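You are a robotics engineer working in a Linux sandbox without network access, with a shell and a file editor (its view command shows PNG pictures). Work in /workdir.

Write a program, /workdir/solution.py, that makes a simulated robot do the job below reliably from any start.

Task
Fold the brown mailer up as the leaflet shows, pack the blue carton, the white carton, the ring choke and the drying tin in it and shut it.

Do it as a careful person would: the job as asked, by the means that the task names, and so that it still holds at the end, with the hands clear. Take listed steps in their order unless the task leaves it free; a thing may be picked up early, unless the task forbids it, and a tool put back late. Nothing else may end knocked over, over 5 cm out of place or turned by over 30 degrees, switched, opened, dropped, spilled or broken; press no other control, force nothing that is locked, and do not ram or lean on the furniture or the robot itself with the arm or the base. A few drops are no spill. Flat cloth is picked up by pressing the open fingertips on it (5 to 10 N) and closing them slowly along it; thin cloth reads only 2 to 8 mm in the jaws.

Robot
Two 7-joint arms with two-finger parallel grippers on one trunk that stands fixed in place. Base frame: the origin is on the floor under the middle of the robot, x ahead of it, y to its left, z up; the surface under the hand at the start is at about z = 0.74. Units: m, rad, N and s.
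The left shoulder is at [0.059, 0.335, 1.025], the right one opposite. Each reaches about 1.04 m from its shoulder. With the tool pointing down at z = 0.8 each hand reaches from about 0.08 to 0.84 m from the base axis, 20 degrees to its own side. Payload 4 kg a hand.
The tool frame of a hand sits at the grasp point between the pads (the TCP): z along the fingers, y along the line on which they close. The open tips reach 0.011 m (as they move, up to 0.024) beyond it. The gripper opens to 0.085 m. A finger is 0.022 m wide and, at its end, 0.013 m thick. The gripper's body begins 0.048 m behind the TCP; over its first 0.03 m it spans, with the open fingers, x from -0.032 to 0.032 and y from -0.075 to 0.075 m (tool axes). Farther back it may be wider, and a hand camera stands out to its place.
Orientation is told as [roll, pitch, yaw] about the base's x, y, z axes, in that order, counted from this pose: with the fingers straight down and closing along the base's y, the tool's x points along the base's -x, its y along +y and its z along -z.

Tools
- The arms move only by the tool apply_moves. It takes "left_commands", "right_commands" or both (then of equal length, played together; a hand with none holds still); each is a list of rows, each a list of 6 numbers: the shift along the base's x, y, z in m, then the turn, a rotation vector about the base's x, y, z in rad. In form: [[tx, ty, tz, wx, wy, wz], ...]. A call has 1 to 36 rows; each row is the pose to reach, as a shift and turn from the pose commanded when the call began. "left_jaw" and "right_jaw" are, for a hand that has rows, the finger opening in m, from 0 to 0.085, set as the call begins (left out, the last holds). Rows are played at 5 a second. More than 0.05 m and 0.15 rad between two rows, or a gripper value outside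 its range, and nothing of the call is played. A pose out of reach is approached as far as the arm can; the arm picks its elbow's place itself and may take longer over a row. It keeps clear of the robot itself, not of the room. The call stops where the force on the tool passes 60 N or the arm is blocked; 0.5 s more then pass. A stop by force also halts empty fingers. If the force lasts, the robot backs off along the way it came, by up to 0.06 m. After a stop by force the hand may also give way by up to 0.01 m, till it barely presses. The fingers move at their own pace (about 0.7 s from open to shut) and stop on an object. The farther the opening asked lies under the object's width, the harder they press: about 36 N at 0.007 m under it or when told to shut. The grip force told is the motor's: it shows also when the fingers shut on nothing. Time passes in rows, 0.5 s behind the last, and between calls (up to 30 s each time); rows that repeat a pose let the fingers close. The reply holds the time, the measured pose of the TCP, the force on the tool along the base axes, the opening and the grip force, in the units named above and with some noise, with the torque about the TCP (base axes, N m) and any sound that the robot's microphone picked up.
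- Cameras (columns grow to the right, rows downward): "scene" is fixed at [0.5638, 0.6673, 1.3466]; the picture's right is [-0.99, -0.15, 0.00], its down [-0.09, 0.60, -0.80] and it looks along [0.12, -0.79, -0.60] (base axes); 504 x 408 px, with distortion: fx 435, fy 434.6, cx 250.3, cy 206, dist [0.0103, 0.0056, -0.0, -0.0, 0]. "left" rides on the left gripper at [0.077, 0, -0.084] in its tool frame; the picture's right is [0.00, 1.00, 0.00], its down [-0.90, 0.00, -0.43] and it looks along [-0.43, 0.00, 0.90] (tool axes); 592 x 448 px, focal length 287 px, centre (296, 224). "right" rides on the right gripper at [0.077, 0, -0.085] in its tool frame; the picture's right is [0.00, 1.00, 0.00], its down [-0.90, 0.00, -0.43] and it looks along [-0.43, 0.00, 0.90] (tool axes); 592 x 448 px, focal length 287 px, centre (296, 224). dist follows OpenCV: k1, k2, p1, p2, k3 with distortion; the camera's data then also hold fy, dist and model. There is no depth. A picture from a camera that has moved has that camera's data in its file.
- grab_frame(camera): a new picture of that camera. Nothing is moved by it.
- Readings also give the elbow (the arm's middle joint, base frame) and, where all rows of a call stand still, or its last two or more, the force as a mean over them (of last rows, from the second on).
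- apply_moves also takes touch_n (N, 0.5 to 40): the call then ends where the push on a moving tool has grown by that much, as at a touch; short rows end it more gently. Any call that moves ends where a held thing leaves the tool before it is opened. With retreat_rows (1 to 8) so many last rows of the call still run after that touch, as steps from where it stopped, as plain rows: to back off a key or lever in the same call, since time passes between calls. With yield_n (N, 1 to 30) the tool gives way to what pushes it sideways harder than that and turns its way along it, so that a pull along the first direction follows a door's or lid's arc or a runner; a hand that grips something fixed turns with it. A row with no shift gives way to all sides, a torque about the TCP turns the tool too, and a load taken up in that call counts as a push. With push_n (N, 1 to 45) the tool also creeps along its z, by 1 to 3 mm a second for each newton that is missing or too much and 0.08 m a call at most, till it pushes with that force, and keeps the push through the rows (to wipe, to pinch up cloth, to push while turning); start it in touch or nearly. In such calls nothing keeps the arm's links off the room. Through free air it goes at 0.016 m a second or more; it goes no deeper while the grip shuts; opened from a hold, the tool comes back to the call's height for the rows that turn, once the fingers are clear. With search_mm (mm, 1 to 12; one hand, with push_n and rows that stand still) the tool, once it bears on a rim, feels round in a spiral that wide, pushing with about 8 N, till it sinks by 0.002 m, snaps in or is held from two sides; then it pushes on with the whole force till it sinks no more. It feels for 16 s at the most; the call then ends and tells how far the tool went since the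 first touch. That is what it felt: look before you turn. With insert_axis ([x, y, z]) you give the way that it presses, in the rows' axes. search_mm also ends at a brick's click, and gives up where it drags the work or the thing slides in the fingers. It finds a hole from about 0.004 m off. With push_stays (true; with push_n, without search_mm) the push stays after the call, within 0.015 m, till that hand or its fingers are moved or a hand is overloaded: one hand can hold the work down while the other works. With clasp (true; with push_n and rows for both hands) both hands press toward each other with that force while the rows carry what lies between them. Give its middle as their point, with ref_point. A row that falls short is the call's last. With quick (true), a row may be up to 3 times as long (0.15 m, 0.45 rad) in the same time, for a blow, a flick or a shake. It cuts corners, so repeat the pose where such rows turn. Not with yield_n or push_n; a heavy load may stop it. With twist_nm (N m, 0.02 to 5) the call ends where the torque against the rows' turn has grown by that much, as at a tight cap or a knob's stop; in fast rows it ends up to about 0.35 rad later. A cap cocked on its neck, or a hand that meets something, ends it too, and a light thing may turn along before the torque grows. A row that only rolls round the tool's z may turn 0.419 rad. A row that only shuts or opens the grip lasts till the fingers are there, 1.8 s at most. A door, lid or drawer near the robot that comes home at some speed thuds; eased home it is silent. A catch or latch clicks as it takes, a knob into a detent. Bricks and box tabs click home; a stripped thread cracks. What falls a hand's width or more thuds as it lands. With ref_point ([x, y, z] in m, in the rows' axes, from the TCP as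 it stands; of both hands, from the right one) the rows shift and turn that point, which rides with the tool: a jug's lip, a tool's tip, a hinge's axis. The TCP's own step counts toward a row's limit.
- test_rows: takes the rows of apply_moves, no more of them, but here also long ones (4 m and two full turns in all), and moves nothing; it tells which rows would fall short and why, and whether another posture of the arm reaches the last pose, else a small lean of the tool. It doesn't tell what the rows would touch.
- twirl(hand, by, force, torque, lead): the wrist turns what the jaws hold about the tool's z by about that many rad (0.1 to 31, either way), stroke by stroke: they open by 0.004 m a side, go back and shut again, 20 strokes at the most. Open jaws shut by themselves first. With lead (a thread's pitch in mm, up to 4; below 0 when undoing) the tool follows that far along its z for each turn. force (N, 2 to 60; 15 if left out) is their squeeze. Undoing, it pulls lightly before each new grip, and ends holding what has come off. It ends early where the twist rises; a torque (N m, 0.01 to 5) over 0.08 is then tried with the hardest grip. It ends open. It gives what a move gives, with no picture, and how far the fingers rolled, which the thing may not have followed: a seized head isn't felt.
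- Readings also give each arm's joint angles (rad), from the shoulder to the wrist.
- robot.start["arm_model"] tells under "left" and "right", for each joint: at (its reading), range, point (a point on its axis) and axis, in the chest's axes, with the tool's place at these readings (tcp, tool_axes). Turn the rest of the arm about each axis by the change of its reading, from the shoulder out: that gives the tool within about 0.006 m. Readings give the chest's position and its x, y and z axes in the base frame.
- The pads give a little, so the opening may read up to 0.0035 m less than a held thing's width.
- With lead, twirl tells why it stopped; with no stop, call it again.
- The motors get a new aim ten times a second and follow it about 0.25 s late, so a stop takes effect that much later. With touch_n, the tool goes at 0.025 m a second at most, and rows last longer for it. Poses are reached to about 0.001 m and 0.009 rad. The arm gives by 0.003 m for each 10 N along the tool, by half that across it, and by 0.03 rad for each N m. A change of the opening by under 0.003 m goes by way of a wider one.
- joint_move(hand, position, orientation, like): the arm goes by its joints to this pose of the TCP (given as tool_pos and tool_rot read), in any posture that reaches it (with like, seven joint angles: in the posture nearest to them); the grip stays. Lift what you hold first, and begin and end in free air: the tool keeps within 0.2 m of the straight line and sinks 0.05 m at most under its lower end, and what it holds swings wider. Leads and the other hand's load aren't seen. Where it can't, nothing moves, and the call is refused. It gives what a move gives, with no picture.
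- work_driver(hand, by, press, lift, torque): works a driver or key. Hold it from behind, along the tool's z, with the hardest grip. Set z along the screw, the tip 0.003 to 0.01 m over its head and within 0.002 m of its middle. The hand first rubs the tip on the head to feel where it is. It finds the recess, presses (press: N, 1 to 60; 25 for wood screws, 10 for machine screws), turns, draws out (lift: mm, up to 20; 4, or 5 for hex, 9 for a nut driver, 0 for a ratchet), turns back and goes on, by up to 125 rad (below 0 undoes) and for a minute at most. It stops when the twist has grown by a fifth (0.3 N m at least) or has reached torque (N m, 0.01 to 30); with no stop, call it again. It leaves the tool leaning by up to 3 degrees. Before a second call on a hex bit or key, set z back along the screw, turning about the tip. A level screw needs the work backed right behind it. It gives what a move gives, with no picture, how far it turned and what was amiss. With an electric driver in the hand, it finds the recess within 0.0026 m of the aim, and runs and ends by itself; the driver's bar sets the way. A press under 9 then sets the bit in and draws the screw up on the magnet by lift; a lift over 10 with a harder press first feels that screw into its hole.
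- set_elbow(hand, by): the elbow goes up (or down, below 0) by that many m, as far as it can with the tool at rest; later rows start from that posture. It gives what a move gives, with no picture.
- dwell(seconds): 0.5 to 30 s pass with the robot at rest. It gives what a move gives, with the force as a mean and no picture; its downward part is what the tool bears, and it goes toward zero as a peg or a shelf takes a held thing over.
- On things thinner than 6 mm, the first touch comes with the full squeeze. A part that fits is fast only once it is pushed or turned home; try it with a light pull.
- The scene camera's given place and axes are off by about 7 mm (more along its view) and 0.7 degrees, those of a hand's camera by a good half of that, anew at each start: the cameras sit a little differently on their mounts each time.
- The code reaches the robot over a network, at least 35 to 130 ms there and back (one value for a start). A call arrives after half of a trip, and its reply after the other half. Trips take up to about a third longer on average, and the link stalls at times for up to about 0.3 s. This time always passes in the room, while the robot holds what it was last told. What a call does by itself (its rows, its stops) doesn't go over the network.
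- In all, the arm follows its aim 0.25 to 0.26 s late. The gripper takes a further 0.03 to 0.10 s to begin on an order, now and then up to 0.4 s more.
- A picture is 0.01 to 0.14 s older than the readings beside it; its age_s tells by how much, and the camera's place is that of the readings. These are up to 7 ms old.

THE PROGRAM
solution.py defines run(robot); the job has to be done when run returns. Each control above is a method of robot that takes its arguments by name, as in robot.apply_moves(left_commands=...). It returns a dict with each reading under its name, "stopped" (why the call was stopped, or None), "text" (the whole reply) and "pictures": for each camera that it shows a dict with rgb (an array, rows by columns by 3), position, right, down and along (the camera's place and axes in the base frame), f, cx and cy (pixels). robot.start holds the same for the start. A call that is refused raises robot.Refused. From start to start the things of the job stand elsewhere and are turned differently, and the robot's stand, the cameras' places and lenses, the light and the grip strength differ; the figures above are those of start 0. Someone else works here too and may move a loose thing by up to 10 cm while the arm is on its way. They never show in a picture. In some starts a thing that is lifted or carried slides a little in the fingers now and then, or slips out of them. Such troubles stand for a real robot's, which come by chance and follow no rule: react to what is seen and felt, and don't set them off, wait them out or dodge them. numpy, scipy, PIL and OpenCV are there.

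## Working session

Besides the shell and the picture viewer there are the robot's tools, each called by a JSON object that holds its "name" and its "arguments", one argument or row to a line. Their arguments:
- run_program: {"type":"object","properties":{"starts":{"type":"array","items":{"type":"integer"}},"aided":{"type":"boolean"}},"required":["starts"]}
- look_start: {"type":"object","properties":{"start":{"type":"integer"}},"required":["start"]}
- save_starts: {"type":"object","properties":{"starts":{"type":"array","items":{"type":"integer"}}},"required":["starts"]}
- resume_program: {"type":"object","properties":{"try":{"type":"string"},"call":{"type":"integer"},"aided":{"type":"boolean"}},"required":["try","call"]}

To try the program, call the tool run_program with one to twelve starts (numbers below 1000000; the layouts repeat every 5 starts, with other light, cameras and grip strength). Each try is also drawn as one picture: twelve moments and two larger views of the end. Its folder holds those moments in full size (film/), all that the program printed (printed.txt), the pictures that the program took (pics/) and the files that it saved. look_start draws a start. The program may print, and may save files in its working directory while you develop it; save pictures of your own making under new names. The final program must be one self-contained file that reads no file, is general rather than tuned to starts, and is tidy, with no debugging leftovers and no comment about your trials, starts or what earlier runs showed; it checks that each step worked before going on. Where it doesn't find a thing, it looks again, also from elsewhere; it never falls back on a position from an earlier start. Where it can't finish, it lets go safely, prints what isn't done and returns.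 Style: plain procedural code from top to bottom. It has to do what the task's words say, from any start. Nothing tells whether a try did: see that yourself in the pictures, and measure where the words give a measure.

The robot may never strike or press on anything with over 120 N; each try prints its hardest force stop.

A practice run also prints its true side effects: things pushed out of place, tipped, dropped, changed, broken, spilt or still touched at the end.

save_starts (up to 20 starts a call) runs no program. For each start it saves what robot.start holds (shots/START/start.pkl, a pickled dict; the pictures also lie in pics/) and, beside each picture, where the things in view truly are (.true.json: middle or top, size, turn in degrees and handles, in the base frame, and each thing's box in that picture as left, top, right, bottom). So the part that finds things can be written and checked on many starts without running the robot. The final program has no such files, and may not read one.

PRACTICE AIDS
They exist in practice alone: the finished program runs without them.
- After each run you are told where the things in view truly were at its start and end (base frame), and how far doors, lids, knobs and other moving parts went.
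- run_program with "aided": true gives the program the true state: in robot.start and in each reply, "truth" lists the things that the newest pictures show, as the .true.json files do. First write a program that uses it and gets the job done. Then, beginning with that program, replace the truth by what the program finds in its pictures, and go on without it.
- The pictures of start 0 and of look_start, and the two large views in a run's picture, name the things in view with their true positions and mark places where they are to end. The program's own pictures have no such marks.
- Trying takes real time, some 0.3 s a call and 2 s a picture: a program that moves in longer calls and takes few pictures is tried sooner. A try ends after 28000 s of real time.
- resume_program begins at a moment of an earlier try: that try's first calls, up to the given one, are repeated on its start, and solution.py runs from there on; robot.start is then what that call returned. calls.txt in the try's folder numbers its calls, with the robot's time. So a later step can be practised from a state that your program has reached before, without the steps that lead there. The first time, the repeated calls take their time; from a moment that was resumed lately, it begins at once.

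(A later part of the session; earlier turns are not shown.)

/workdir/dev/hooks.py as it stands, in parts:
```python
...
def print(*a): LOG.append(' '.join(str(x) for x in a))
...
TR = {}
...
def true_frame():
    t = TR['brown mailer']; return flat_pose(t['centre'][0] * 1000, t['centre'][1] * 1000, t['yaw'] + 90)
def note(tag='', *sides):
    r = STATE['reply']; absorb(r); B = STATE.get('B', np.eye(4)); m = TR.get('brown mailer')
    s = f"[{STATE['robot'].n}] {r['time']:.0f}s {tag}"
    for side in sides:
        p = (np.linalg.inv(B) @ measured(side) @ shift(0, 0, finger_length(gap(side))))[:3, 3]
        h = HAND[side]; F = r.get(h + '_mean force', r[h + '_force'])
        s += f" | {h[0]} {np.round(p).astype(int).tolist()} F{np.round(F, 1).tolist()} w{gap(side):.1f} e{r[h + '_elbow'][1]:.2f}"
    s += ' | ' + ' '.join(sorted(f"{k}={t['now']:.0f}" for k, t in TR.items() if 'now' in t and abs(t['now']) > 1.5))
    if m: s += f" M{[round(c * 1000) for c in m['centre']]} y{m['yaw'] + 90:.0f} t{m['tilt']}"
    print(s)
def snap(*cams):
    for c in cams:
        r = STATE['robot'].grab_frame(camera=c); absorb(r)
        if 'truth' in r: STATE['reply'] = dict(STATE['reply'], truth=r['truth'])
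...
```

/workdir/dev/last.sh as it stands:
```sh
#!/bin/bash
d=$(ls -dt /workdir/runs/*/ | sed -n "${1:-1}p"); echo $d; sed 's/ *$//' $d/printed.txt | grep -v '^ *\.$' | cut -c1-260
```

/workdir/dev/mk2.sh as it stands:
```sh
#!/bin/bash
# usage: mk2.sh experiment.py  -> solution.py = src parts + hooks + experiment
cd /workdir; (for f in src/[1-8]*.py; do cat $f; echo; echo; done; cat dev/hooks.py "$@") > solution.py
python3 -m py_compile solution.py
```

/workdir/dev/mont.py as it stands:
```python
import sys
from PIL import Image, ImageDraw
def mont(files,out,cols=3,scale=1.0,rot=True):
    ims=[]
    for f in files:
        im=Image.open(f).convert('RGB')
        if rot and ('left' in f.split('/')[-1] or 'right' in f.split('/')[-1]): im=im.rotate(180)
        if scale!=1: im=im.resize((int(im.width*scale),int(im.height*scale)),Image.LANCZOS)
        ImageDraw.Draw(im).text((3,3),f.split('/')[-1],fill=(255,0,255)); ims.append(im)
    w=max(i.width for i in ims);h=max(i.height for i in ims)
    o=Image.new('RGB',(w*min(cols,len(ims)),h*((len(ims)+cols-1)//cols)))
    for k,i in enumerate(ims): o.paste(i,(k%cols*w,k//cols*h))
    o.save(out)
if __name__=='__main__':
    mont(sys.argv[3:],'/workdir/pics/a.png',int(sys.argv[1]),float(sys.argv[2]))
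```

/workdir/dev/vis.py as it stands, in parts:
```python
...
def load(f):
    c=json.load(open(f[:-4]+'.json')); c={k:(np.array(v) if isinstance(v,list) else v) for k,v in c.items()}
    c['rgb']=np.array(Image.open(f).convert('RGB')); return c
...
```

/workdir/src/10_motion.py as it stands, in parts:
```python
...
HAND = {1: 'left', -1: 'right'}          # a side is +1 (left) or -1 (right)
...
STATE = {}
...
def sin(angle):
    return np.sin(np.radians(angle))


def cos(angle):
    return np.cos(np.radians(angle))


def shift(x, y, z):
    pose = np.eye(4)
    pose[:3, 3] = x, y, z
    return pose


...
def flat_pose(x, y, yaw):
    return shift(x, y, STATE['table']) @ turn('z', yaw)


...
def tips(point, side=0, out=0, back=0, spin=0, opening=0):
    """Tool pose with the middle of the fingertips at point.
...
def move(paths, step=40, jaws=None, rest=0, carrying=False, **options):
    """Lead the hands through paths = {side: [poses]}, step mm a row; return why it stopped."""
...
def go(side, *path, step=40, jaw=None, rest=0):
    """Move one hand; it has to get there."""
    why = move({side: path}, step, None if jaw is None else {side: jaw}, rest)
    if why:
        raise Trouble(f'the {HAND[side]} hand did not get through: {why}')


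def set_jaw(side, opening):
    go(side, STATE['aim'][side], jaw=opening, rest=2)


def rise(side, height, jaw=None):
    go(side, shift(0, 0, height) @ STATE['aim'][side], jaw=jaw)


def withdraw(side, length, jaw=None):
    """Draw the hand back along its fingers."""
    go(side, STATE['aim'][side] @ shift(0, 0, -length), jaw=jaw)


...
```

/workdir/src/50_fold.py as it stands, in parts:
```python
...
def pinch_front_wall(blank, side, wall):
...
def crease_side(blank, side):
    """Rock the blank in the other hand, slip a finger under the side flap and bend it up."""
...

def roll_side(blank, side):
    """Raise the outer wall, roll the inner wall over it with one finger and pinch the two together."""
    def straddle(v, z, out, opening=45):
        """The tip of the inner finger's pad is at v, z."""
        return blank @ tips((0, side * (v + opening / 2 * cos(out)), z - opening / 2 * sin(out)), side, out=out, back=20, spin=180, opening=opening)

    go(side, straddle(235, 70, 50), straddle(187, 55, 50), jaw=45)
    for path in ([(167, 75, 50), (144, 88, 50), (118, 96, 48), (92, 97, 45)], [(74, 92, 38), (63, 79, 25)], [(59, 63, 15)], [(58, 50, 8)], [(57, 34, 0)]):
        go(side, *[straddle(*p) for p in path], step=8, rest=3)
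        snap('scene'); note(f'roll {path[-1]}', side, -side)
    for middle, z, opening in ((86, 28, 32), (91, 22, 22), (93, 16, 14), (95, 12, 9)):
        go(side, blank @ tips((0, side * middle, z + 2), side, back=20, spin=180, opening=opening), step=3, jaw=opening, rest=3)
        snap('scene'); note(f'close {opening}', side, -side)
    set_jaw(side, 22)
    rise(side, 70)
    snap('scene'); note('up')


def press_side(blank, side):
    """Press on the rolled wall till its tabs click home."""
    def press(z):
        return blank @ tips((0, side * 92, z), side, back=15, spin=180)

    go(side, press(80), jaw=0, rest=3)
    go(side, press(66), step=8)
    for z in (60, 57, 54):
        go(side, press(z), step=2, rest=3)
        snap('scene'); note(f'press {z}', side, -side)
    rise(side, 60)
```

```bash
cd /workdir && dev/last.sh 1
```

```text
/workdir/runs/026_start2/
[2] 279s free | FW=91 LBE=81 LFE=85 RIW=101 ROW=90 RWT=78 M[561, 4, 741] y2 t0
[6] 284s press 60 | r [1, -89, 64] F[-1.2, 2.1, 6.0] w0.2 e-0.10 | l [-1, 98, 47] F[1.0, -0.0, 8.2] w13.4 e0.31 | FW=91 LBE=81 LFE=85 RIW=100 ROW=90 RWT=79 M[561, 4, 741] y2 t0
[8] 286s press 57 | r [1, -89, 63] F[-1.8, 1.7, 9.0] w0.2 e-0.09 | l [-1, 98, 47] F[0.8, 0.0, 8.3] w13.4 e0.31 | FW=91 LBE=81 LFE=85 RIW=99 ROW=90 RWT=80 M[561, 4, 741] y2 t0
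[10] 287s press 54 | r [1, -89, 62] F[-4.0, 0.9, 13.5] w0.2 e-0.09 | l [-1, 98, 47] F[0.7, -0.0, 8.0] w13.4 e0.31 | FW=91 LBE=81 LFE=85 RIW=99 ROW=90 RWT=80 M[561, 4, 741] y2 t0
[12] 288s up | LBE=81 LFE=85 RIW=99 ROW=90 RWT=80 M[560, 4, 741] y2 t0
[15] 290s released | LBE=80 LFE=84 RIW=99 ROW=90 RWT=80 M[560, 4, 741] y2 t0
[19] 298s pinched | r [-59, -19, 26] F[0.3, -0.0, -0.0] w2.9 e-0.24 | BW=90 FW=89 LBE=80 LFE=84 RIW=99 ROW=90 RWT=80 M[561, 4, 743] y2 t1
[20] 300s pressed | r [-58, -18, 26] F[-0.6, -0.3, 4.6] w2.9 e-0.24 | BW=90 FW=89 LBE=80 LFE=84 RIW=99 ROW=90 RWT=80 M[561, 4, 743] y2 t1
[23] 304s rocked | r [-60, -25, 39] F[-0.2, 0.1, 0.0] w2.9 e-0.30 | BW=90 FW=89 LFE=84 RIW=99 ROW=90 RWT=80 M[560, 2, 759] y2 t10
[25] 307s flat | l [-1, 207, 10] F[-0.2, 0.6, -0.2] w0.0 e0.62 | r [-59, -20, 26] F[-1.2, -2.3, 6.3] w2.9 e-0.24 | BW=90 FW=89 LBE=80 LFE=84 LIW=4 LOW=10 LWT=5 RIW=99 ROW=90 RWT=80 M[561, 3, 743] y2 t1
[27] 312s creased | l [-1, 80, 95] F[0.1, 2.1, 0.3] w0.0 e0.54 | r [-58, -19, 26] F[-0.6, -1.4, 6.1] w3.3 e-0.24 | FW=88 LBE=90 LFE=90 LIW=13 LOW=90 LWT=19 RIW=99 ROW=90 RWT=80 M[562, 3, 742] y1 t1
[28] 315s free | BW=88 FW=88 LFE=85 LOW=45 LWT=6 RIW=99 ROW=90 RWT=80 M[562, 4, 742] y2 t0
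[31] 323s roll (92, 97, 45) | l [-2, 109, 78] F[0.1, 1.5, 0.4] w45.2 e0.56 | r [-58, -19, 26] F[-0.3, -0.8, 5.9] w2.8 e-0.24 | FW=88 LBE=90 LFE=90 LIW=8 LOW=90 LWT=15 RIW=99 ROW=90 RWT=80 M[562, 4, 742] y2 t0
[33] 326s roll (63, 79, 25) | l [-2, 83, 67] F[-0.1, -0.4, 2.1] w45.7 e0.33 | r [-58, -19, 26] F[-0.2, -1.0, 5.5] w2.8 e-0.24 | FW=88 LBE=90 LFE=90 LIW=10 LOW=90 LWT=62 RIW=99 ROW=90 RWT=80 M[562, 4, 741] y2 t0
[35] 328s roll (59, 63, 15) | l [-2, 81, 55] F[0.0, -0.1, 1.8] w45.7 e0.21 | r [-58, -19, 26] F[-0.2, -0.9, 5.5] w2.8 e-0.24 | FW=88 LBE=90 LFE=90 LIW=10 LOW=90 LWT=87 RIW=99 ROW=90 RWT=80 M[562, 4, 741] y2 t0
[37] 329s roll (58, 50, 8) | l [-2, 80, 45] F[-0.2, -0.1, 2.9] w45.7 e0.15 | r [-58, -19, 26] F[-0.2, -0.5, 5.3] w2.8 e-0.24 | FW=88 LBE=90 LFE=90 LIW=14 LOW=90 LWT=99 RIW=99 ROW=90 RWT=80 M[562, 4, 741] y2 t0
[39] 331s roll (57, 34, 0) | l [-2, 79, 32] F[-1.0, -1.0, 1.7] w45.7 e0.08 | r [-58, -19, 26] F[-0.3, -0.4, 5.3] w2.8 e-0.24 | FW=88 LBE=90 LFE=90 LIW=32 LOW=90 LWT=99 RIW=99 ROW=90 RWT=80 M[562, 4, 741] y2 t0
   !40 apply_moves stopped in row 5 (left hand): the held thing left the tool; the commanded pose is now the measured one
[42] 334s close 32 | l [-1, 86, 29] F[-1.4, -2.8, 0.0] w32.5 e0.08 | r [-58, -18, 26] F[-0.8, 3.1, 6.4] w2.8 e-0.24 | FW=88 LBE=90 LFE=90 LIW=47 LOW=90 LWT=99 RIW=99 ROW=90 RWT=80 M[562, 5, 741] y2 t0
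[44] 336s close 22 | l [0, 89, 27] F[-0.6, -4.3, 3.9] w23.0 e0.08 | r [-58, -19, 26] F[0.8, 2.2, 5.9] w2.8 e-0.24 | FW=88 LBE=90 LFE=90 LIW=59 LOW=90 LWT=99 RIW=99 ROW=90 RWT=80 M[562, 4, 741] y2 t0
[46] 338s close 14 | l [1, 90, 27] F[-5.1, -4.0, 15.0] w21.5 e0.09 | r [-58, -19, 26] F[1.4, 2.6, 5.4] w2.8 e-0.24 | FW=88 LBE=89 LFE=89 LIW=63 LOW=89 LWT=98 RIW=99 ROW=90 RWT=80 M[562, 4, 741] y2 t0
[48] 339s close 9 | l [1, 90, 27] F[-6.5, -4.3, 21.9] w21.5 e0.09 | r [-58, -19, 26] F[1.2, 2.8, 5.0] w2.8 e-0.24 | FW=88 LBE=89 LFE=89 LIW=64 LOW=89 LWT=97 RIW=99 ROW=90 RWT=80 M[562, 4, 741] y2 t0
[51] 343s up | FW=88 LBE=86 LFE=85 LIW=36 LOW=54 LWT=63 RIW=99 ROW=90 RWT=80 M[561, 4, 741] y2 t0
[55] 348s press 60 | l [0, 92, 65] F[-2.5, 1.1, 10.5] w0.1 e0.10 | r [-59, -19, 25] F[-0.0, 1.1, 5.5] w3.3 e-0.24 | FW=88 LBE=84 LFE=86 LIW=46 LOW=39 LWT=76 RIW=99 ROW=90 RWT=80 M[561, 4, 741] y2 t0
[57] 350s press 57 | l [1, 92, 64] F[-3.7, 1.9, 14.8] w0.1 e0.10 | r [-59, -19, 25] F[0.2, 1.2, 5.5] w3.3 e-0.24 | FW=88 LBE=86 LFE=87 LIW=46 LOW=39 LWT=76 RIW=99 ROW=90 RWT=80 M[561, 4, 741] y2 t0
[59] 352s press 54 | l [1, 91, 64] F[-5.0, 1.7, 21.0] w0.1 e0.10 | r [-59, -19, 25] F[0.5, 1.4, 5.2] w3.3 e-0.24 | FW=88 LBE=89 LFE=89 LIW=49 LOW=40 LWT=74 RIW=99 ROW=90 RWT=80 M[561, 4, 741] y2 t0
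[61] 353s up | FW=88 LBE=84 LFE=85 LIW=35 LWT=58 RFE=90 RIW=99 ROW=90 RWT=80 M[561, 4, 741] y2 t0
[65] 356s done | FW=88 LBE=84 LFE=85 LIW=35 LOW=43 LWT=58 RFE=90 RIW=99 ROW=90 RWT=80 M[561, 4, 741] y2 t0
```

```bash
cd /workdir && sed -n 150,156p runs/026_start2/calls.txt | tr '\n' ';'
sed -i "s/{k}={t\['now'\]:.0f}/{k}={t['now']:.1f}/; s/abs(t\['now'\]) > 1.5))/abs(t['now']) > 1.5 and k.startswith(SHOW)))/; s/^TR = {}/TR = {}; SHOW = ''/" dev/hooks.py
cat > dev/x3.py <<'EOF'
def main(robot):
    global SHOW; SHOW = ('R', 'FW', 'BW')
    snap('scene'); B = STATE['B'] = true_frame(); note('start', -1, 1)
    rise(1, -3)
    P = STATE['aim'][-1]
    for d in (8, 11, 14, 17, 20):
        go(-1, shift(0, 0, -d) @ P, step=2, rest=3); snap('scene'); note(d, -1)
    rise(-1, 60); snap('scene'); note('up'); rise(1, 60); snap('right', 'left'); note('released')
EOF
dev/mk2.sh dev/x3.py
```

```text
150 285.5 s apply_moves;151 285.6 s grab_frame;152 287.2 s apply_moves;153 287.4 s grab_frame;154 288.4 s apply_moves;155 288.6 s grab_frame;156 289.6 s apply_moves;
```

{"name": "resume_program", "arguments": {
  "try": "runs/026_start2",
  "call": 152,
  "aided": true
}}

```text
start 2: the program ran to its end; ended at 300 s after 17 calls; force stops 0; side effects: none; picture: runs/027_start2/film.png
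truly, at the start (base frame, m): brown mailer middle [0.602, 0.003, 0.741], turned -96.0 degrees; blue carton middle [0.609, -0.319, 0.751], turned -85.0 degrees; brown mailer inside top [0.606, 0.002, 0.743], turned -96.0 degrees; white carton middle [0.649, 0.289, 0.751], turned -58.0 degrees; ring choke middle [0.727, 0.217, 0.75], turned -57.0 degrees; drying tin middle [0.731, -0.298, 0.75], turned -84.0 degrees; brown mailer right inner wall middle [0.581, -0.188, 0.741], turned to 0.0 degrees (shut 90.0, open 0.0); brown mailer right wall top middle [0.585, -0.156, 0.741], turned to 0.0 degrees (shut 90.0, open 0.0); brown mailer right front ear middle [0.503, -0.108, 0.741], turned to -0.0 degrees (shut 90.0, open 0.0); brown mailer right outer wall middle [0.588, -0.124, 0.741], turned to -0.0 degrees (shut 90.0, open 0.0); brown mailer left front ear middle [0.529, 0.133, 0.741], turned to -0.0 degrees (shut 90.0, open 0.0); brown mailer left inner wall middle [0.623, 0.193, 0.741], turned to 0.0 degrees (shut 90.0, open 0.0); brown mailer left wall top middle [0.62, 0.162, 0.741], turned to 0.0 degrees (shut 90.0, open 0.0); brown mailer left outer wall middle [0.616, 0.13, 0.741], turned to -0.0 degrees (shut 90.0, open 0.0); brown mailer right back ear middle [0.675, -0.127, 0.741], turned to 0.0 degrees (shut 90.0, open 0.0); brown mailer front wall middle [0.515, 0.012, 0.741], turned to 0.0 degrees (shut 90.0, open 0.0)
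truly, at the end (base frame, m): brown mailer middle [0.559, 0.003, 0.741], turned -88.0 degrees; blue carton middle [0.609, -0.319, 0.751], turned -85.0 degrees; brown mailer inside top [0.563, 0.003, 0.743], turned -88.0 degrees; white carton middle [0.649, 0.289, 0.751], turned -58.0 degrees; ring choke middle [0.727, 0.217, 0.75], turned -57.0 degrees; brown mailer right wall top middle [0.562, -0.092, 0.799], turned to 94.7 degrees (shut 90.0, open 0.0); brown mailer left lid wing middle [0.616, 0.113, 0.858], turned to 0.8 degrees (shut 90.0, open 0.0); brown mailer right lid wing middle [0.624, -0.103, 0.858], turned to -1.4 degrees (shut 90.0, open 0.0); brown mailer right inner wall middle [0.562, -0.088, 0.77], turned to 84.6 degrees (shut 90.0, open 0.0); brown mailer right outer wall middle [0.562, -0.095, 0.771], turned to 89.6 degrees (shut 90.0, open 0.0); brown mailer left back ear middle [0.589, 0.104, 0.769], turned to 79.3 degrees (shut 90.0, open 0.0); brown mailer left front ear middle [0.523, 0.1, 0.769], turned to 83.0 degrees (shut 90.0, open 0.0); brown mailer lid middle [0.62, 0.005, 0.857], turned to -1.2 degrees (shut 90.0, open 0.0); brown mailer left outer wall middle [0.555, 0.131, 0.742], turned to 0.4 degrees (shut 90.0, open 0.0); brown mailer left wall top middle [0.554, 0.163, 0.742], turned to 1.0 degrees (shut 90.0, open 0.0); brown mailer front wall middle [0.5, 0.001, 0.77], turned to 91.3 degrees (shut 90.0, open 0.0)
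truly, parts that move: brown mailer right inner wall turns from 90 (shut) to 0 (open) degrees: 0 at the start, 0 to 101.2 on the way, 84.6 at the end; brown mailer right wall top turns from 90 (shut) to 0 (open) degrees: 0 at the start, 0 to 94.7 on the way, 94.7 at the end; brown mailer right front ear turns from 90 (shut) to 0 (open) degrees: -0 at the start, -0 to -0 on the way, -0 at the end; brown mailer right outer wall turns from 90 (shut) to 0 (open) degrees: -0 at the start, -0 to 89.9 on the way, 89.6 at the end; brown mailer left front ear turns from 90 (shut) to 0 (open) degrees: -0 at the start, -0 to 85.9 on the way, 83 at the end; brown mailer left inner wall turns from 90 (shut) to 0 (open) degrees: 0 at the start, 0 to 0.4 on the way, 0.4 at the end; brown mailer left wall top turns from 90 (shut) to 0 (open) degrees: 0 at the start, 0 to 1 on the way, 1 at the end; brown mailer left outer wall turns from 90 (shut) to 0 (open) degrees: -0 at the start, -0 to 0.5 on the way, 0.4 at the end
                                                                                                                                                                                                                                                                                                                                                                                                                                                                                                                                                                                                                                                                                                                                                                                                                                                                                                                                                                                                                                                                                                                                                                                                                                                                                                                                                                                                                                  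                                                                                                                                                                                                                                                                                                                                                                                                                                                                                                                                                                                                                                                                                                                                                                                                                                                                                                                                                                                                                                                                                                                                                                .
```

```bash
cd /workdir && dev/last.sh 1
```

```text
/workdir/runs/027_start2/
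[1] 287s start | r [1, -89, 63] F[-3.6, 1.0, 13.3] w0.0 e-0.09 | l [-1, 98, 47] F[0.5, 0.2, 8.0] w13.1 e0.31 | FW=91.3 RIW=98.8 ROW=89.6 RWT=80.3 M[561, 4, 741] y2 t0
[4] 290s 8 | r [1, -89, 61] F[-5.5, 0.3, 24.1] w0.0 e-0.09 | FW=91.3 RIW=92.0 ROW=89.7 RWT=88.5 M[561, 4, 741] y2 t0
[6] 292s 11 | r [2, -88, 60] F[-6.9, 0.2, 27.7] w0.0 e-0.09 | FW=91.3 RIW=86.3 ROW=89.9 RWT=94.1 M[561, 4, 741] y2 t0
[8] 294s 14 | r [2, -87, 60] F[-7.6, 1.0, 32.8] w0.0 e-0.09 | FW=91.3 RIW=86.0 ROW=89.9 RWT=94.5 M[561, 4, 741] y2 t0
[10] 296s 17 | r [2, -87, 59] F[-9.2, 1.0, 36.1] w0.0 e-0.09 | FW=91.3 RIW=85.9 ROW=89.9 RWT=94.5 M[561, 4, 741] y2 t0
[12] 297s 20 | r [2, -87, 59] F[-10.9, 0.1, 41.9] w0.0 e-0.09 | FW=91.3 RIW=85.9 ROW=89.9 RWT=94.5 M[561, 4, 741] y2 t0
[14] 299s up | FW=91.4 RIW=84.6 ROW=89.6 RWT=94.7 M[560, 3, 742] y2 t0
[17] 300s released | FW=91.3 RIW=84.6 ROW=89.6 RWT=94.7 M[559, 3, 741] y2 t0
```

```bash
cd /workdir && tail -3 runs/027_start2/calls.txt | tr '\n' ';'
python3 - <<'EOF'
p='src/50_fold.py'; s=open(p).read()
i=s.index("def roll_side(")
s=s[:i]+'''def roll_side(blank, side):
    """Raise the outer wall, roll the inner wall over it with one finger and pinch the two together."""
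    def straddle(v, z, out, opening=45):
        """The tip of the inner finger's pad is at v, z."""
        middle = 0, side * (v + opening / 2 * cos(out)), z - opening / 2 * sin(out)
        return blank @ tips(middle, side, out=out, back=20, spin=180, opening=opening)

    go(side, straddle(235, 70, 50), straddle(187, 55, 50), jaw=45)
    go(side, *[straddle(*p) for p in ((167, 75, 50), (144, 88, 50), (118, 96, 48), (92, 97, 45))], step=12)
    go(side, *[straddle(*p) for p in ((74, 92, 38), (63, 79, 25), (59, 63, 15), (58, 50, 8), (58, 34, 0), (60, 18, 0))], step=8, rest=2)
    snap('scene'); note('rolled', side, -side)
    for v, z, opening in ((71, 18, 32), (79, 19.5, 23), (85, 21, 16), (91, 22, 8)):
        go(side, straddle(v, z, 0, opening), step=3, jaw=opening, rest=3)
        snap('scene'); note(f'close {opening}', side, -side)
    for z in (17, 12):
        go(side, straddle(91, z, 0, 8), step=2, rest=3)
        snap('scene'); note(f'drag {z}', side, -side)
    set_jaw(side, 22)
    rise(side, 70)
    snap('scene'); note('up')


def press_side(blank, side):
    """Press on the rolled wall till its tabs click home."""
    def press(z):
        return blank @ tips((0, side * 93, z), side, back=10, spin=180)

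    go(side, press(80), jaw=0, rest=3)
    go(side, press(66), step=8)
    for z in (58, 54, 50, 46):
        go(side, press(z), step=2, rest=3)
        snap('scene'); note(f'press {z}', side, -side)
    rise(side, 60)
'''
open(p,'w').write(s)
EOF
cat > dev/x3.py <<'EOF'
def main(robot):
    global SHOW; SHOW = ('LI', 'LO', 'LW', 'FW', 'BW')
    snap('scene'); B = STATE['B'] = true_frame(); side = 1
    go(1, B @ tips((0, 220, 150), 1, out=30, spin=90))
    pinch_front_wall(B, -side, 90)
    crease_side(B, side); roll_side(B, side); press_side(B, side); snap('left'); note('up')
    withdraw(-side, 0, jaw=30); withdraw(-side, 70); snap('left', 'right'); note('done')
EOF
dev/mk2.sh dev/x3.py
```

```text
167 299.7 s apply_moves;168 299.9 s grab_frame;169 300.0 s grab_frame;
```

{"name": "resume_program", "arguments": {
  "try": "runs/027_start2",
  "call": 167,
  "aided": true
}}

```text
start 2: the program ran to its end; ended at 365 s after 49 calls; force stops 0; side effects: none; picture: runs/028_start2/film.png
truly, at the start (base frame, m): brown mailer middle [0.602, 0.003, 0.741], turned -96.0 degrees; blue carton middle [0.609, -0.319, 0.751], turned -85.0 degrees; brown mailer inside top [0.606, 0.002, 0.743], turned -96.0 degrees; white carton middle [0.649, 0.289, 0.751], turned -58.0 degrees; ring choke middle [0.727, 0.217, 0.75], turned -57.0 degrees; drying tin middle [0.731, -0.298, 0.75], turned -84.0 degrees; brown mailer right inner wall middle [0.581, -0.188, 0.741], turned to 0.0 degrees (shut 90.0, open 0.0); brown mailer right wall top middle [0.585, -0.156, 0.741], turned to 0.0 degrees (shut 90.0, open 0.0); brown mailer right front ear middle [0.503, -0.108, 0.741], turned to -0.0 degrees (shut 90.0, open 0.0); brown mailer right outer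 wall middle [0.588, -0.124, 0.741], turned to -0.0 degrees (shut 90.0, open 0.0); brown mailer left front ear middle [0.529, 0.133, 0.741], turned to -0.0 degrees (shut 90.0, open 0.0); brown mailer left inner wall middle [0.623, 0.193, 0.741], turned to 0.0 degrees (shut 90.0, open 0.0); brown mailer left wall top middle [0.62, 0.162, 0.741], turned to 0.0 degrees (shut 90.0, open 0.0); brown mailer left outer wall middle [0.616, 0.13, 0.741], turned to -0.0 degrees (shut 90.0, open 0.0); brown mailer right back ear middle [0.675, -0.127, 0.741], turned to 0.0 degrees (shut 90.0, open 0.0); brown mailer front wall middle [0.515, 0.012, 0.741], turned to 0.0 degrees (shut 90.0, open 0.0)
truly, at the end (base frame, m): brown mailer middle [0.56, 0.003, 0.741], turned -88.0 degrees; brown mailer inside top [0.564, 0.003, 0.743], turned -88.0 degrees; white carton middle [0.649, 0.289, 0.751], turned -58.0 degrees; ring choke middle [0.727, 0.217, 0.75], turned -57.0 degrees; brown mailer left wall top middle [0.557, 0.098, 0.799], turned to 93.6 degrees (shut 90.0, open 0.0); brown mailer left lid wing middle [0.622, 0.114, 0.858], turned to 0.7 degrees (shut 90.0, open 0.0); brown mailer right wall top middle [0.563, -0.092, 0.799], turned to 94.6 degrees (shut 90.0, open 0.0); brown mailer right front ear middle [0.53, -0.093, 0.769], turned to 89.5 degrees (shut 90.0, open 0.0); brown mailer left inner wall middle [0.557, 0.095, 0.771], turned to 85.7 degrees (shut 90.0, open 0.0); brown mailer left outer wall middle [0.557, 0.102, 0.771], turned to 89.5 degrees (shut 90.0, open 0.0); brown mailer front wall middle [0.501, 0.001, 0.77], turned to 89.6 degrees (shut 90.0, open 0.0); brown mailer right inner wall middle [0.563, -0.088, 0.77], turned to 84.7 degrees (shut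 90.0, open 0.0); brown mailer left front ear middle [0.524, 0.097, 0.769], turned to 89.5 degrees (shut 90.0, open 0.0); brown mailer right outer wall middle [0.563, -0.095, 0.771], turned to 89.5 degrees (shut 90.0, open 0.0); brown mailer left back ear middle [0.591, 0.099, 0.77], turned to 89.5 degrees (shut 90.0, open 0.0); brown mailer lid middle [0.626, 0.005, 0.857], turned to -1.3 degrees (shut 90.0, open 0.0)
truly, parts that move: brown mailer right inner wall turns from 90 (shut) to 0 (open) degrees: 0 at the start, 0 to 98.9 on the way, 84.7 at the end; brown mailer right wall top turns from 90 (shut) to 0 (open) degrees: 0 at the start, 0 to 94.7 on the way, 94.6 at the end; brown mailer right front ear turns from 90 (shut) to 0 (open) degrees: -0 at the start, -0 to 89.5 on the way, 89.5 at the end; brown mailer right outer wall turns from 90 (shut) to 0 (open) degrees: -0 at the start, -0 to 89.9 on the way, 89.5 at the end; brown mailer left front ear turns from 90 (shut) to 0 (open) degrees: -0 at the start, -0 to 90 on the way, 89.5 at the end; brown mailer left inner wall turns from 90 (shut) to 0 (open) degrees: 0 at the start, 0 to 107.7 on the way, 85.7 at the end; brown mailer left wall top turns from 90 (shut) to 0 (open) degrees: 0 at the start, 0 to 99 on the way, 93.6 at the end; brown mailer left outer wall turns from 90 (shut) to 0 (open) degrees: -0 at the start, -0 to 90.4 on the way, 89.5 at the end
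                                                                                                                                                                                                                                                                                                                                                                                                                                                                                                                                                                                                                                                                                                                                                                                                                                                                                                                                                                                                                                                                                                                                                                                                                                                                                                                                                                                                                                                                                                                                                                                                                                                                                                                                                                                                                                                                                                                                                                                                                                                                                                                                                                                                                                                                                                                                                                                                                                                                                                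                                                                                                  .
```

```bash
cd /workdir && dev/last.sh 1
```

```text
/workdir/runs/028_start2/
[5] 308s pinched | r [-58, -19, 26] F[-0.1, -0.0, -0.0] w2.6 e-0.24 | BW=89.5 FW=90.7 M[560, 3, 742] y2 t1
[6] 310s pressed | r [-58, -19, 26] F[-1.3, -0.6, 5.0] w2.6 e-0.24 | BW=89.5 FW=90.7 M[560, 3, 742] y2 t1
[9] 314s rocked | r [-58, -25, 39] F[0.0, 0.3, -0.3] w2.6 e-0.30 | BW=89.5 FW=90.6 M[560, 0, 759] y2 t9
[11] 317s flat | l [-1, 206, 12] F[0.5, 0.8, 0.2] w0.0 e0.62 | r [-58, -19, 26] F[-0.7, -1.1, 4.2] w2.6 e-0.23 | BW=89.5 FW=90.5 LIW=5.1 LOW=10.6 LWT=5.8 M[560, 3, 742] y2 t1
[13] 322s creased | l [0, 81, 98] F[0.2, 1.7, -0.1] w0.0 e0.54 | r [-57, -19, 26] F[-0.4, -1.3, 3.5] w3.2 e-0.24 | FW=89.7 LIW=12.8 LOW=90.4 LWT=15.3 M[561, 2, 741] y1 t0
[14] 326s free | BW=87.5 FW=89.7 LOW=45.0 LWT=2.8 M[561, 3, 742] y2 t0
[18] 337s rolled | l [0, 83, 18] F[0.1, -1.1, 1.5] w45.7 e0.08 | r [-57, -20, 26] F[-0.1, -1.5, 4.5] w2.6 e-0.23 | BW=87.5 FW=89.7 LIW=47.1 LOW=90.2 LWT=99.0 M[561, 2, 741] y1 t0
[20] 338s close 32 | l [-1, 87, 18] F[-0.2, -2.0, -0.2] w33.1 e0.08 | r [-58, -18, 25] F[0.4, 1.3, 4.1] w3.1 e-0.24 | BW=87.5 FW=89.7 LIW=55.0 LOW=90.0 LWT=98.8 M[560, 4, 741] y2 t0
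[22] 340s close 23 | l [-1, 90, 19] F[-0.3, -3.7, -0.4] w25.2 e0.09 | r [-58, -17, 26] F[0.1, 2.5, 4.2] w3.1 e-0.24 | BW=87.5 FW=89.7 LIW=62.2 LOW=89.0 LWT=98.0 M[560, 5, 742] y2 t0
[24] 342s close 16 | l [-1, 92, 20] F[0.6, -3.1, -2.0] w20.8 e0.09 | r [-58, -17, 26] F[-0.3, 2.6, 4.4] w3.1 e-0.24 | BW=87.5 FW=89.7 LIW=81.1 LOW=88.8 LWT=84.7 M[560, 5, 742] y2 t0
[26] 344s close 8 | l [0, 96, 21] F[-0.2, -1.7, -1.4] w9.1 e0.09 | r [-58, -18, 25] F[0.2, 1.6, 4.2] w3.1 e-0.24 | FW=89.7 LIW=107.7 LOW=89.9 LWT=72.4 M[560, 4, 742] y2 t0
   !27 apply_moves  heard: click, click heard: click, click
[28] 346s drag 17 | l [0, 96, 19] F[-1.2, -0.0, 4.1] w9.4 e0.09 | r [-58, -18, 25] F[0.6, 0.8, 4.1] w2.4 e-0.24 | FW=89.7 LIW=99.7 LOW=89.7 LWT=80.7 M[561, 4, 741] y2 t0
[30] 348s drag 12 | l [1, 96, 15] F[0.2, -0.8, 4.3] w9.4 e0.09 | r [-58, -18, 25] F[0.6, 1.1, 3.9] w2.4 e-0.24 | FW=89.7 LIW=99.0 LOW=89.7 LWT=81.4 M[561, 3, 741] y2 t0
[33] 350s up | FW=89.7 LIW=97.8 LOW=89.6 LWT=81.4 M[560, 3, 741] y2 t0
[37] 355s press 58 | l [-1, 93, 63] F[-2.2, 0.1, 10.3] w0.0 e0.10 | r [-58, -19, 25] F[0.1, 0.6, 4.1] w2.4 e-0.24 | FW=89.7 LIW=97.8 LOW=89.6 LWT=81.4 M[560, 3, 741] y2 t0
[39] 357s press 54 | l [0, 92, 62] F[-2.9, -0.3, 14.8] w0.0 e0.10 | r [-58, -19, 25] F[0.2, 0.9, 3.6] w2.4 e-0.24 | FW=89.7 LIW=95.4 LOW=89.9 LWT=83.8 M[560, 3, 741] y2 t0
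[41] 359s press 50 | l [0, 92, 62] F[-5.0, -0.2, 21.0] w0.0 e0.10 | r [-58, -19, 25] F[1.0, 0.6, 3.5] w2.4 e-0.24 | FW=89.7 LIW=88.8 LOW=90.4 LWT=91.7 M[560, 3, 741] y2 t0
[43] 361s press 46 | l [0, 92, 62] F[-7.1, 1.2, 27.7] w0.0 e0.10 | r [-58, -19, 25] F[0.7, 1.4, 3.3] w2.4 e-0.24 | FW=89.6 LIW=86.5 LOW=90.4 LWT=94.0 M[560, 3, 741] y2 t0
[45] 362s up | FW=89.6 LIW=85.7 LOW=89.5 LWT=93.6 M[560, 3, 741] y2 t0
[49] 365s done | FW=89.6 LIW=85.7 LOW=89.5 LWT=93.6 M[560, 3, 741] y2 t0
```

```bash
cd /workdir
tail -3 runs/028_start2/calls.txt | tr '\n' ';'; python3 - <<'EOF'
import json,glob
for k in range(5):
    t=json.load(open(glob.glob(f'/workdir/shots/{k}/pics/*scene.true.json')[0]))
    t=t if isinstance(t,list) else t.get('things',t)
    print(k,[(x['name'][:5],[round(c*1000) for c in x['centre'][:2]],x['yaw'],x.get('size')) for x in t if 'mailer' not in x['name']])
EOF
cat > src/60_pack.py <<'EOF'
# ----------------------------------------------------------------- packing

def pick(side, grip, width):
    go(side, shift(0, 0, 110) @ grip, shift(0, 0, 35) @ grip, jaw=width + 24)
    go(side, grip, step=12, rest=1)
    set_jaw(side, width - 8)
    note('picked', side)


def pack_item(box, side, item, width, u, v, lean):
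    def grip(frame):
        return frame @ tips((0, 0, 8), side, back=lean, opening=width)

    pick(side, grip(item), width)
    goal = grip(box @ shift(u, v, 3))
    move({side: [shift(0, 0, 75) @ grip(item), shift(0, 0, 72) @ goal, shift(0, 0, 8) @ goal]}, step=25, carrying=True)
    go(side, goal, step=4, rest=2)
    note('down', side)
    set_jaw(side, width + 6)
    rise(side, 75)


def push_aside(box, side, toward):
    def finger(v, z):
        return box @ tips((4, toward * v, z), side, back=12)

    go(side, finger(-14, 60), jaw=0, rest=2)
    go(side, finger(-14, 9), step=15)
    go(side, finger(26, 9), step=6, rest=1)
    note('pushed', side)
    go(side, finger(20, 12), finger(10, 85))
EOF
cat > dev/x4.py <<'EOF'
ITEM = {'blue carton': (609, -319, -85), 'white carton': (649, 289, -58), 'ring choke': (727, 217, 0), 'drying tin': (731, -298, 0)}
def main(robot):
    global SHOW; SHOW = ('L ', 'FW', 'BW')
    snap('scene'); B = STATE['B'] = true_frame()
    for s in HAND: go(s, shift(0, 0, 30) @ STATE['aim'][s], flat_pose(520, 0, 0) @ tips((0, s * 260, 170), s))
    for name, width, u, v, lean in (('blue carton', 36, 4, -25, 12), ('white carton', 36, 4, 25, 12), ('ring choke', 40, -18, 0, 8), ('drying tin', 34, 28, 0, 22)):
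        x, y, yaw = ITEM[name]; side = 1 if y > 0 else -1
        if 'carton' in name: yaw = (yaw * side + 20) % 180 * side - 20 * side
        pack_item(B, side, flat_pose(x, y, yaw), width, u, v, lean)
        if v: push_aside(B, side, np.sign(v))
        snap(HAND[side]); print(name, [(k, t['centre'], t['yaw'], t.get('tilt')) for k, t in TR.items() if k == name])
        go(side, flat_pose(520, 0, 0) @ tips((0, side * 260, 170), side))
    snap('scene'); note('packed')
EOF
dev/mk2.sh dev/x4.py
```

```text
214 364.7 s apply_moves;215 364.8 s grab_frame;216 364.9 s grab_frame;0 [('blue ', [639, -344], -59.0, [0.056, 0.036, 0.022]), ('white', [701, 284], -94.0, [0.056, 0.036, 0.022]), ('ring ', [540, 217], -106.0, [0.04, 0.04, 0.02]), ('dryin', [724, -274], -81.0, [0.034, 0.034, 0.02])]
1 [('blue ', [581, -362], -110.0, [0.056, 0.036, 0.022]), ('white', [770, 188], -76.0, [0.056, 0.036, 0.022]), ('ring ', [559, 285], -83.0, [0.04, 0.04, 0.02]), ('dryin', [793, -295], -68.0, [0.034, 0.034, 0.02])]
2 [('blue ', [609, -319], -85.0, [0.056, 0.036, 0.022]), ('white', [649, 289], -58.0, [0.056, 0.036, 0.022]), ('ring ', [727, 217], -57.0, [0.04, 0.04, 0.02]), ('dryin', [731, -298], -84.0, [0.034, 0.034, 0.02])]
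3 [('blue ', [524, -219], -78.0, [0.056, 0.036, 0.022]), ('white', [835, 248], -58.0, [0.056, 0.036, 0.022]), ('ring ', [612, 370], -106.0, [0.04, 0.04, 0.02]), ('dryin', [772, -231], -69.0, [0.034, 0.034, 0.02])]
4 [('blue ', [657, -328], -86.0, [0.056, 0.036, 0.022]), ('white', [665, 294], -85.0, [0.056, 0.036, 0.022]), ('ring ', [595, 332], -82.0, [0.04, 0.04, 0.02]), ('dryin', [754, -322], -123.0, [0.034, 0.034, 0.02])]
```

```bash
cd /workdir && python3 - <<'EOF'
p='src/60_pack.py'; s=open(p).read()
s=s.replace("[shift(0, 0, 75) @ grip(item), shift(0, 0, 72) @ goal,","[shift(0, 0, 40) @ grip(item), grip(box @ shift(0, side * 235, 75)), shift(0, 0, 72) @ goal,")
open(p,'w').write(s)
EOF
dev/mk2.sh dev/x4.py; python3 -W ignore dev/dry.py
```

```text
calls 48 time 82
```

{"name": "resume_program", "arguments": {
  "try": "runs/028_start2",
  "call": 214,
  "aided": true
}}

```text
start 2: the program ran to its end; ended at 461 s after 48 calls; force stops 0; side effects: none; picture: runs/029_start2/film.png
truly, at the start (base frame, m): brown mailer middle [0.602, 0.003, 0.741], turned -96.0 degrees; blue carton middle [0.609, -0.319, 0.751], turned -85.0 degrees; brown mailer inside top [0.606, 0.002, 0.743], turned -96.0 degrees; white carton middle [0.649, 0.289, 0.751], turned -58.0 degrees; ring choke middle [0.727, 0.217, 0.75], turned -57.0 degrees; drying tin middle [0.731, -0.298, 0.75], turned -84.0 degrees; brown mailer right inner wall middle [0.581, -0.188, 0.741], turned to 0.0 degrees (shut 90.0, open 0.0); brown mailer right wall top middle [0.585, -0.156, 0.741], turned to 0.0 degrees (shut 90.0, open 0.0); brown mailer right front ear middle [0.503, -0.108, 0.741], turned to -0.0 degrees (shut 90.0, open 0.0); brown mailer right outer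 wall middle [0.588, -0.124, 0.741], turned to -0.0 degrees (shut 90.0, open 0.0); brown mailer left front ear middle [0.529, 0.133, 0.741], turned to -0.0 degrees (shut 90.0, open 0.0); brown mailer left inner wall middle [0.623, 0.193, 0.741], turned to 0.0 degrees (shut 90.0, open 0.0); brown mailer left wall top middle [0.62, 0.162, 0.741], turned to 0.0 degrees (shut 90.0, open 0.0); brown mailer left outer wall middle [0.616, 0.13, 0.741], turned to -0.0 degrees (shut 90.0, open 0.0); brown mailer right back ear middle [0.675, -0.127, 0.741], turned to 0.0 degrees (shut 90.0, open 0.0); brown mailer front wall middle [0.515, 0.012, 0.741], turned to 0.0 degrees (shut 90.0, open 0.0)
truly, at the end (base frame, m): brown mailer middle [0.56, 0.002, 0.741], turned -88.0 degrees; blue carton middle [0.571, -0.051, 0.754], turned 11.0 degrees; brown mailer inside top [0.564, 0.002, 0.743], turned -88.0 degrees; white carton middle [0.569, 0.061, 0.754], turned 175.0 degrees; ring choke middle [0.542, 0.004, 0.753], turned -55.0 degrees; drying tin middle [0.59, 0.007, 0.753], turned -78.0 degrees; brown mailer left lid wing middle [0.622, 0.112, 0.858], turned to 0.7 degrees (shut 90.0, open 0.0); brown mailer right lid wing middle [0.63, -0.104, 0.858], turned to -1.3 degrees (shut 90.0, open 0.0); brown mailer right wall top middle [0.563, -0.093, 0.799], turned to 94.5 degrees (shut 90.0, open 0.0); brown mailer left wall top middle [0.557, 0.097, 0.799], turned to 93.6 degrees (shut 90.0, open 0.0); brown mailer right outer wall middle [0.564, -0.097, 0.771], turned to 89.5 degrees (shut 90.0, open 0.0); brown mailer left outer wall middle [0.557, 0.1, 0.771], turned to 89.5 degrees (shut 90.0, open 0.0); brown mailer right inner wall middle [0.563, -0.09, 0.77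], turned to 84.7 degrees (shut 90.0, open 0.0); brown mailer left inner wall middle [0.558, 0.093, 0.771], turned to 85.7 degrees (shut 90.0, open 0.0); brown mailer tuck flap middle [0.632, 0.004, 0.939], turned to -0.0 degrees (shut 90.0, open 0.0); brown mailer lid middle [0.626, 0.004, 0.857], turned to -1.2 degrees (shut 90.0, open 0.0)
truly, parts that move: brown mailer right inner wall turns from 90 (shut) to 0 (open) degrees: 0 at the start, 0 to 84.7 on the way, 84.7 at the end; brown mailer right wall top turns from 90 (shut) to 0 (open) degrees: 0 at the start, 0 to 94.7 on the way, 94.5 at the end; brown mailer right front ear turns from 90 (shut) to 0 (open) degrees: -0 at the start, -0 to 89.5 on the way, 89.5 at the end; brown mailer right outer wall turns from 90 (shut) to 0 (open) degrees: -0 at the start, -0 to 89.6 on the way, 89.5 at the end; brown mailer left front ear turns from 90 (shut) to 0 (open) degrees: -0 at the start, -0 to 90 on the way, 89.5 at the end; brown mailer left inner wall turns from 90 (shut) to 0 (open) degrees: 0 at the start, 0 to 107.7 on the way, 85.7 at the end; brown mailer left wall top turns from 90 (shut) to 0 (open) degrees: 0 at the start, 0 to 99 on the way, 93.6 at the end; brown mailer left outer wall turns from 90 (shut) to 0 (open) degrees: -0 at the start, -0 to 90.4 on the way, 89.5 at the end
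                                                                                                                                                                                                                                                                                                                                                                                                                                                                                                                                                                                                                                                                                                                                                                                                                                                                                                                                                                                                                                                                                                                                                                                                                                                                                                                                                                                                                                                                                                                                                                                                                                                                                                                                                                                                                                                                                                                                                                                                                                                                                                                                                                                                                                                                                                                                                                                                                                                                                                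                                                                                                  .
```

```bash
cd /workdir && dev/last.sh 1; d=$(ls -dt runs/*/ | head -1); python3 dev/mont.py 3 0.8 $(ls $d/pics/*.png | tail -5)
```

```text
/workdir/runs/029_start2/
[6] 380s picked | r [37, -321, 6] F[0.1, -0.0, 0.3] w35.9 e-0.22 |  M[560, 3, 741] y2 t0
[8] 388s down | r [3, -22, 11] F[-0.1, 0.3, -0.3] w35.9 e-0.16 | BW=87.3 FW=89.6 M[560, 3, 741] y2 t0
[13] 395s pushed | r [2, -23, 8] F[0.1, 1.1, -0.3] w0.0 e-0.15 | BW=87.3 FW=89.6 M[560, 1, 741] y2 t0
blue carton [('blue carton', [0.571, -0.051, 0.754], 12.0, 0)]
[19] 406s picked | l [101, 284, 7] F[-0.1, 0.0, 0.0] w35.8 e0.21 |  M[560, 1, 741] y2 t0
[21] 415s down | l [7, 26, 11] F[0.0, 0.0, -0.2] w35.8 e0.15 | BW=87.3 FW=89.6 M[560, 1, 741] y2 t0
[26] 422s pushed | l [6, 27, 9] F[0.7, 0.1, -0.8] w0.0 e0.16 | BW=87.3 FW=89.6 M[560, 2, 741] y2 t0
white carton [('white carton', [0.569, 0.061, 0.754], 175.0, 0)]
[32] 432s picked | l [176, 209, 8] F[-0.1, 0.0, 0.2] w37.9 e0.29 |  M[560, 2, 741] y2 t0
[34] 438s down | l [-16, 2, 11] F[0.4, 0.4, 1.0] w37.9 e0.15 | BW=87.3 FW=89.6 M[560, 2, 741] y2 t0
ring choke [('ring choke', [0.542, 0.004, 0.753], -55.0, 0)]
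[41] 449s picked | r [159, -306, 6] F[-0.2, 0.0, -0.0] w33.3 e-0.36 |  M[560, 2, 741] y2 t0
[43] 455s down | r [28, 3, 12] F[-0.7, -0.8, 3.0] w32.9 e-0.12 | BW=87.3 FW=89.6 M[560, 2, 741] y2 t0
drying tin [('drying tin', [0.59, 0.007, 0.753], -78.0, 0)]
[48] 460s packed |  M[560, 2, 741] y2 t0
```

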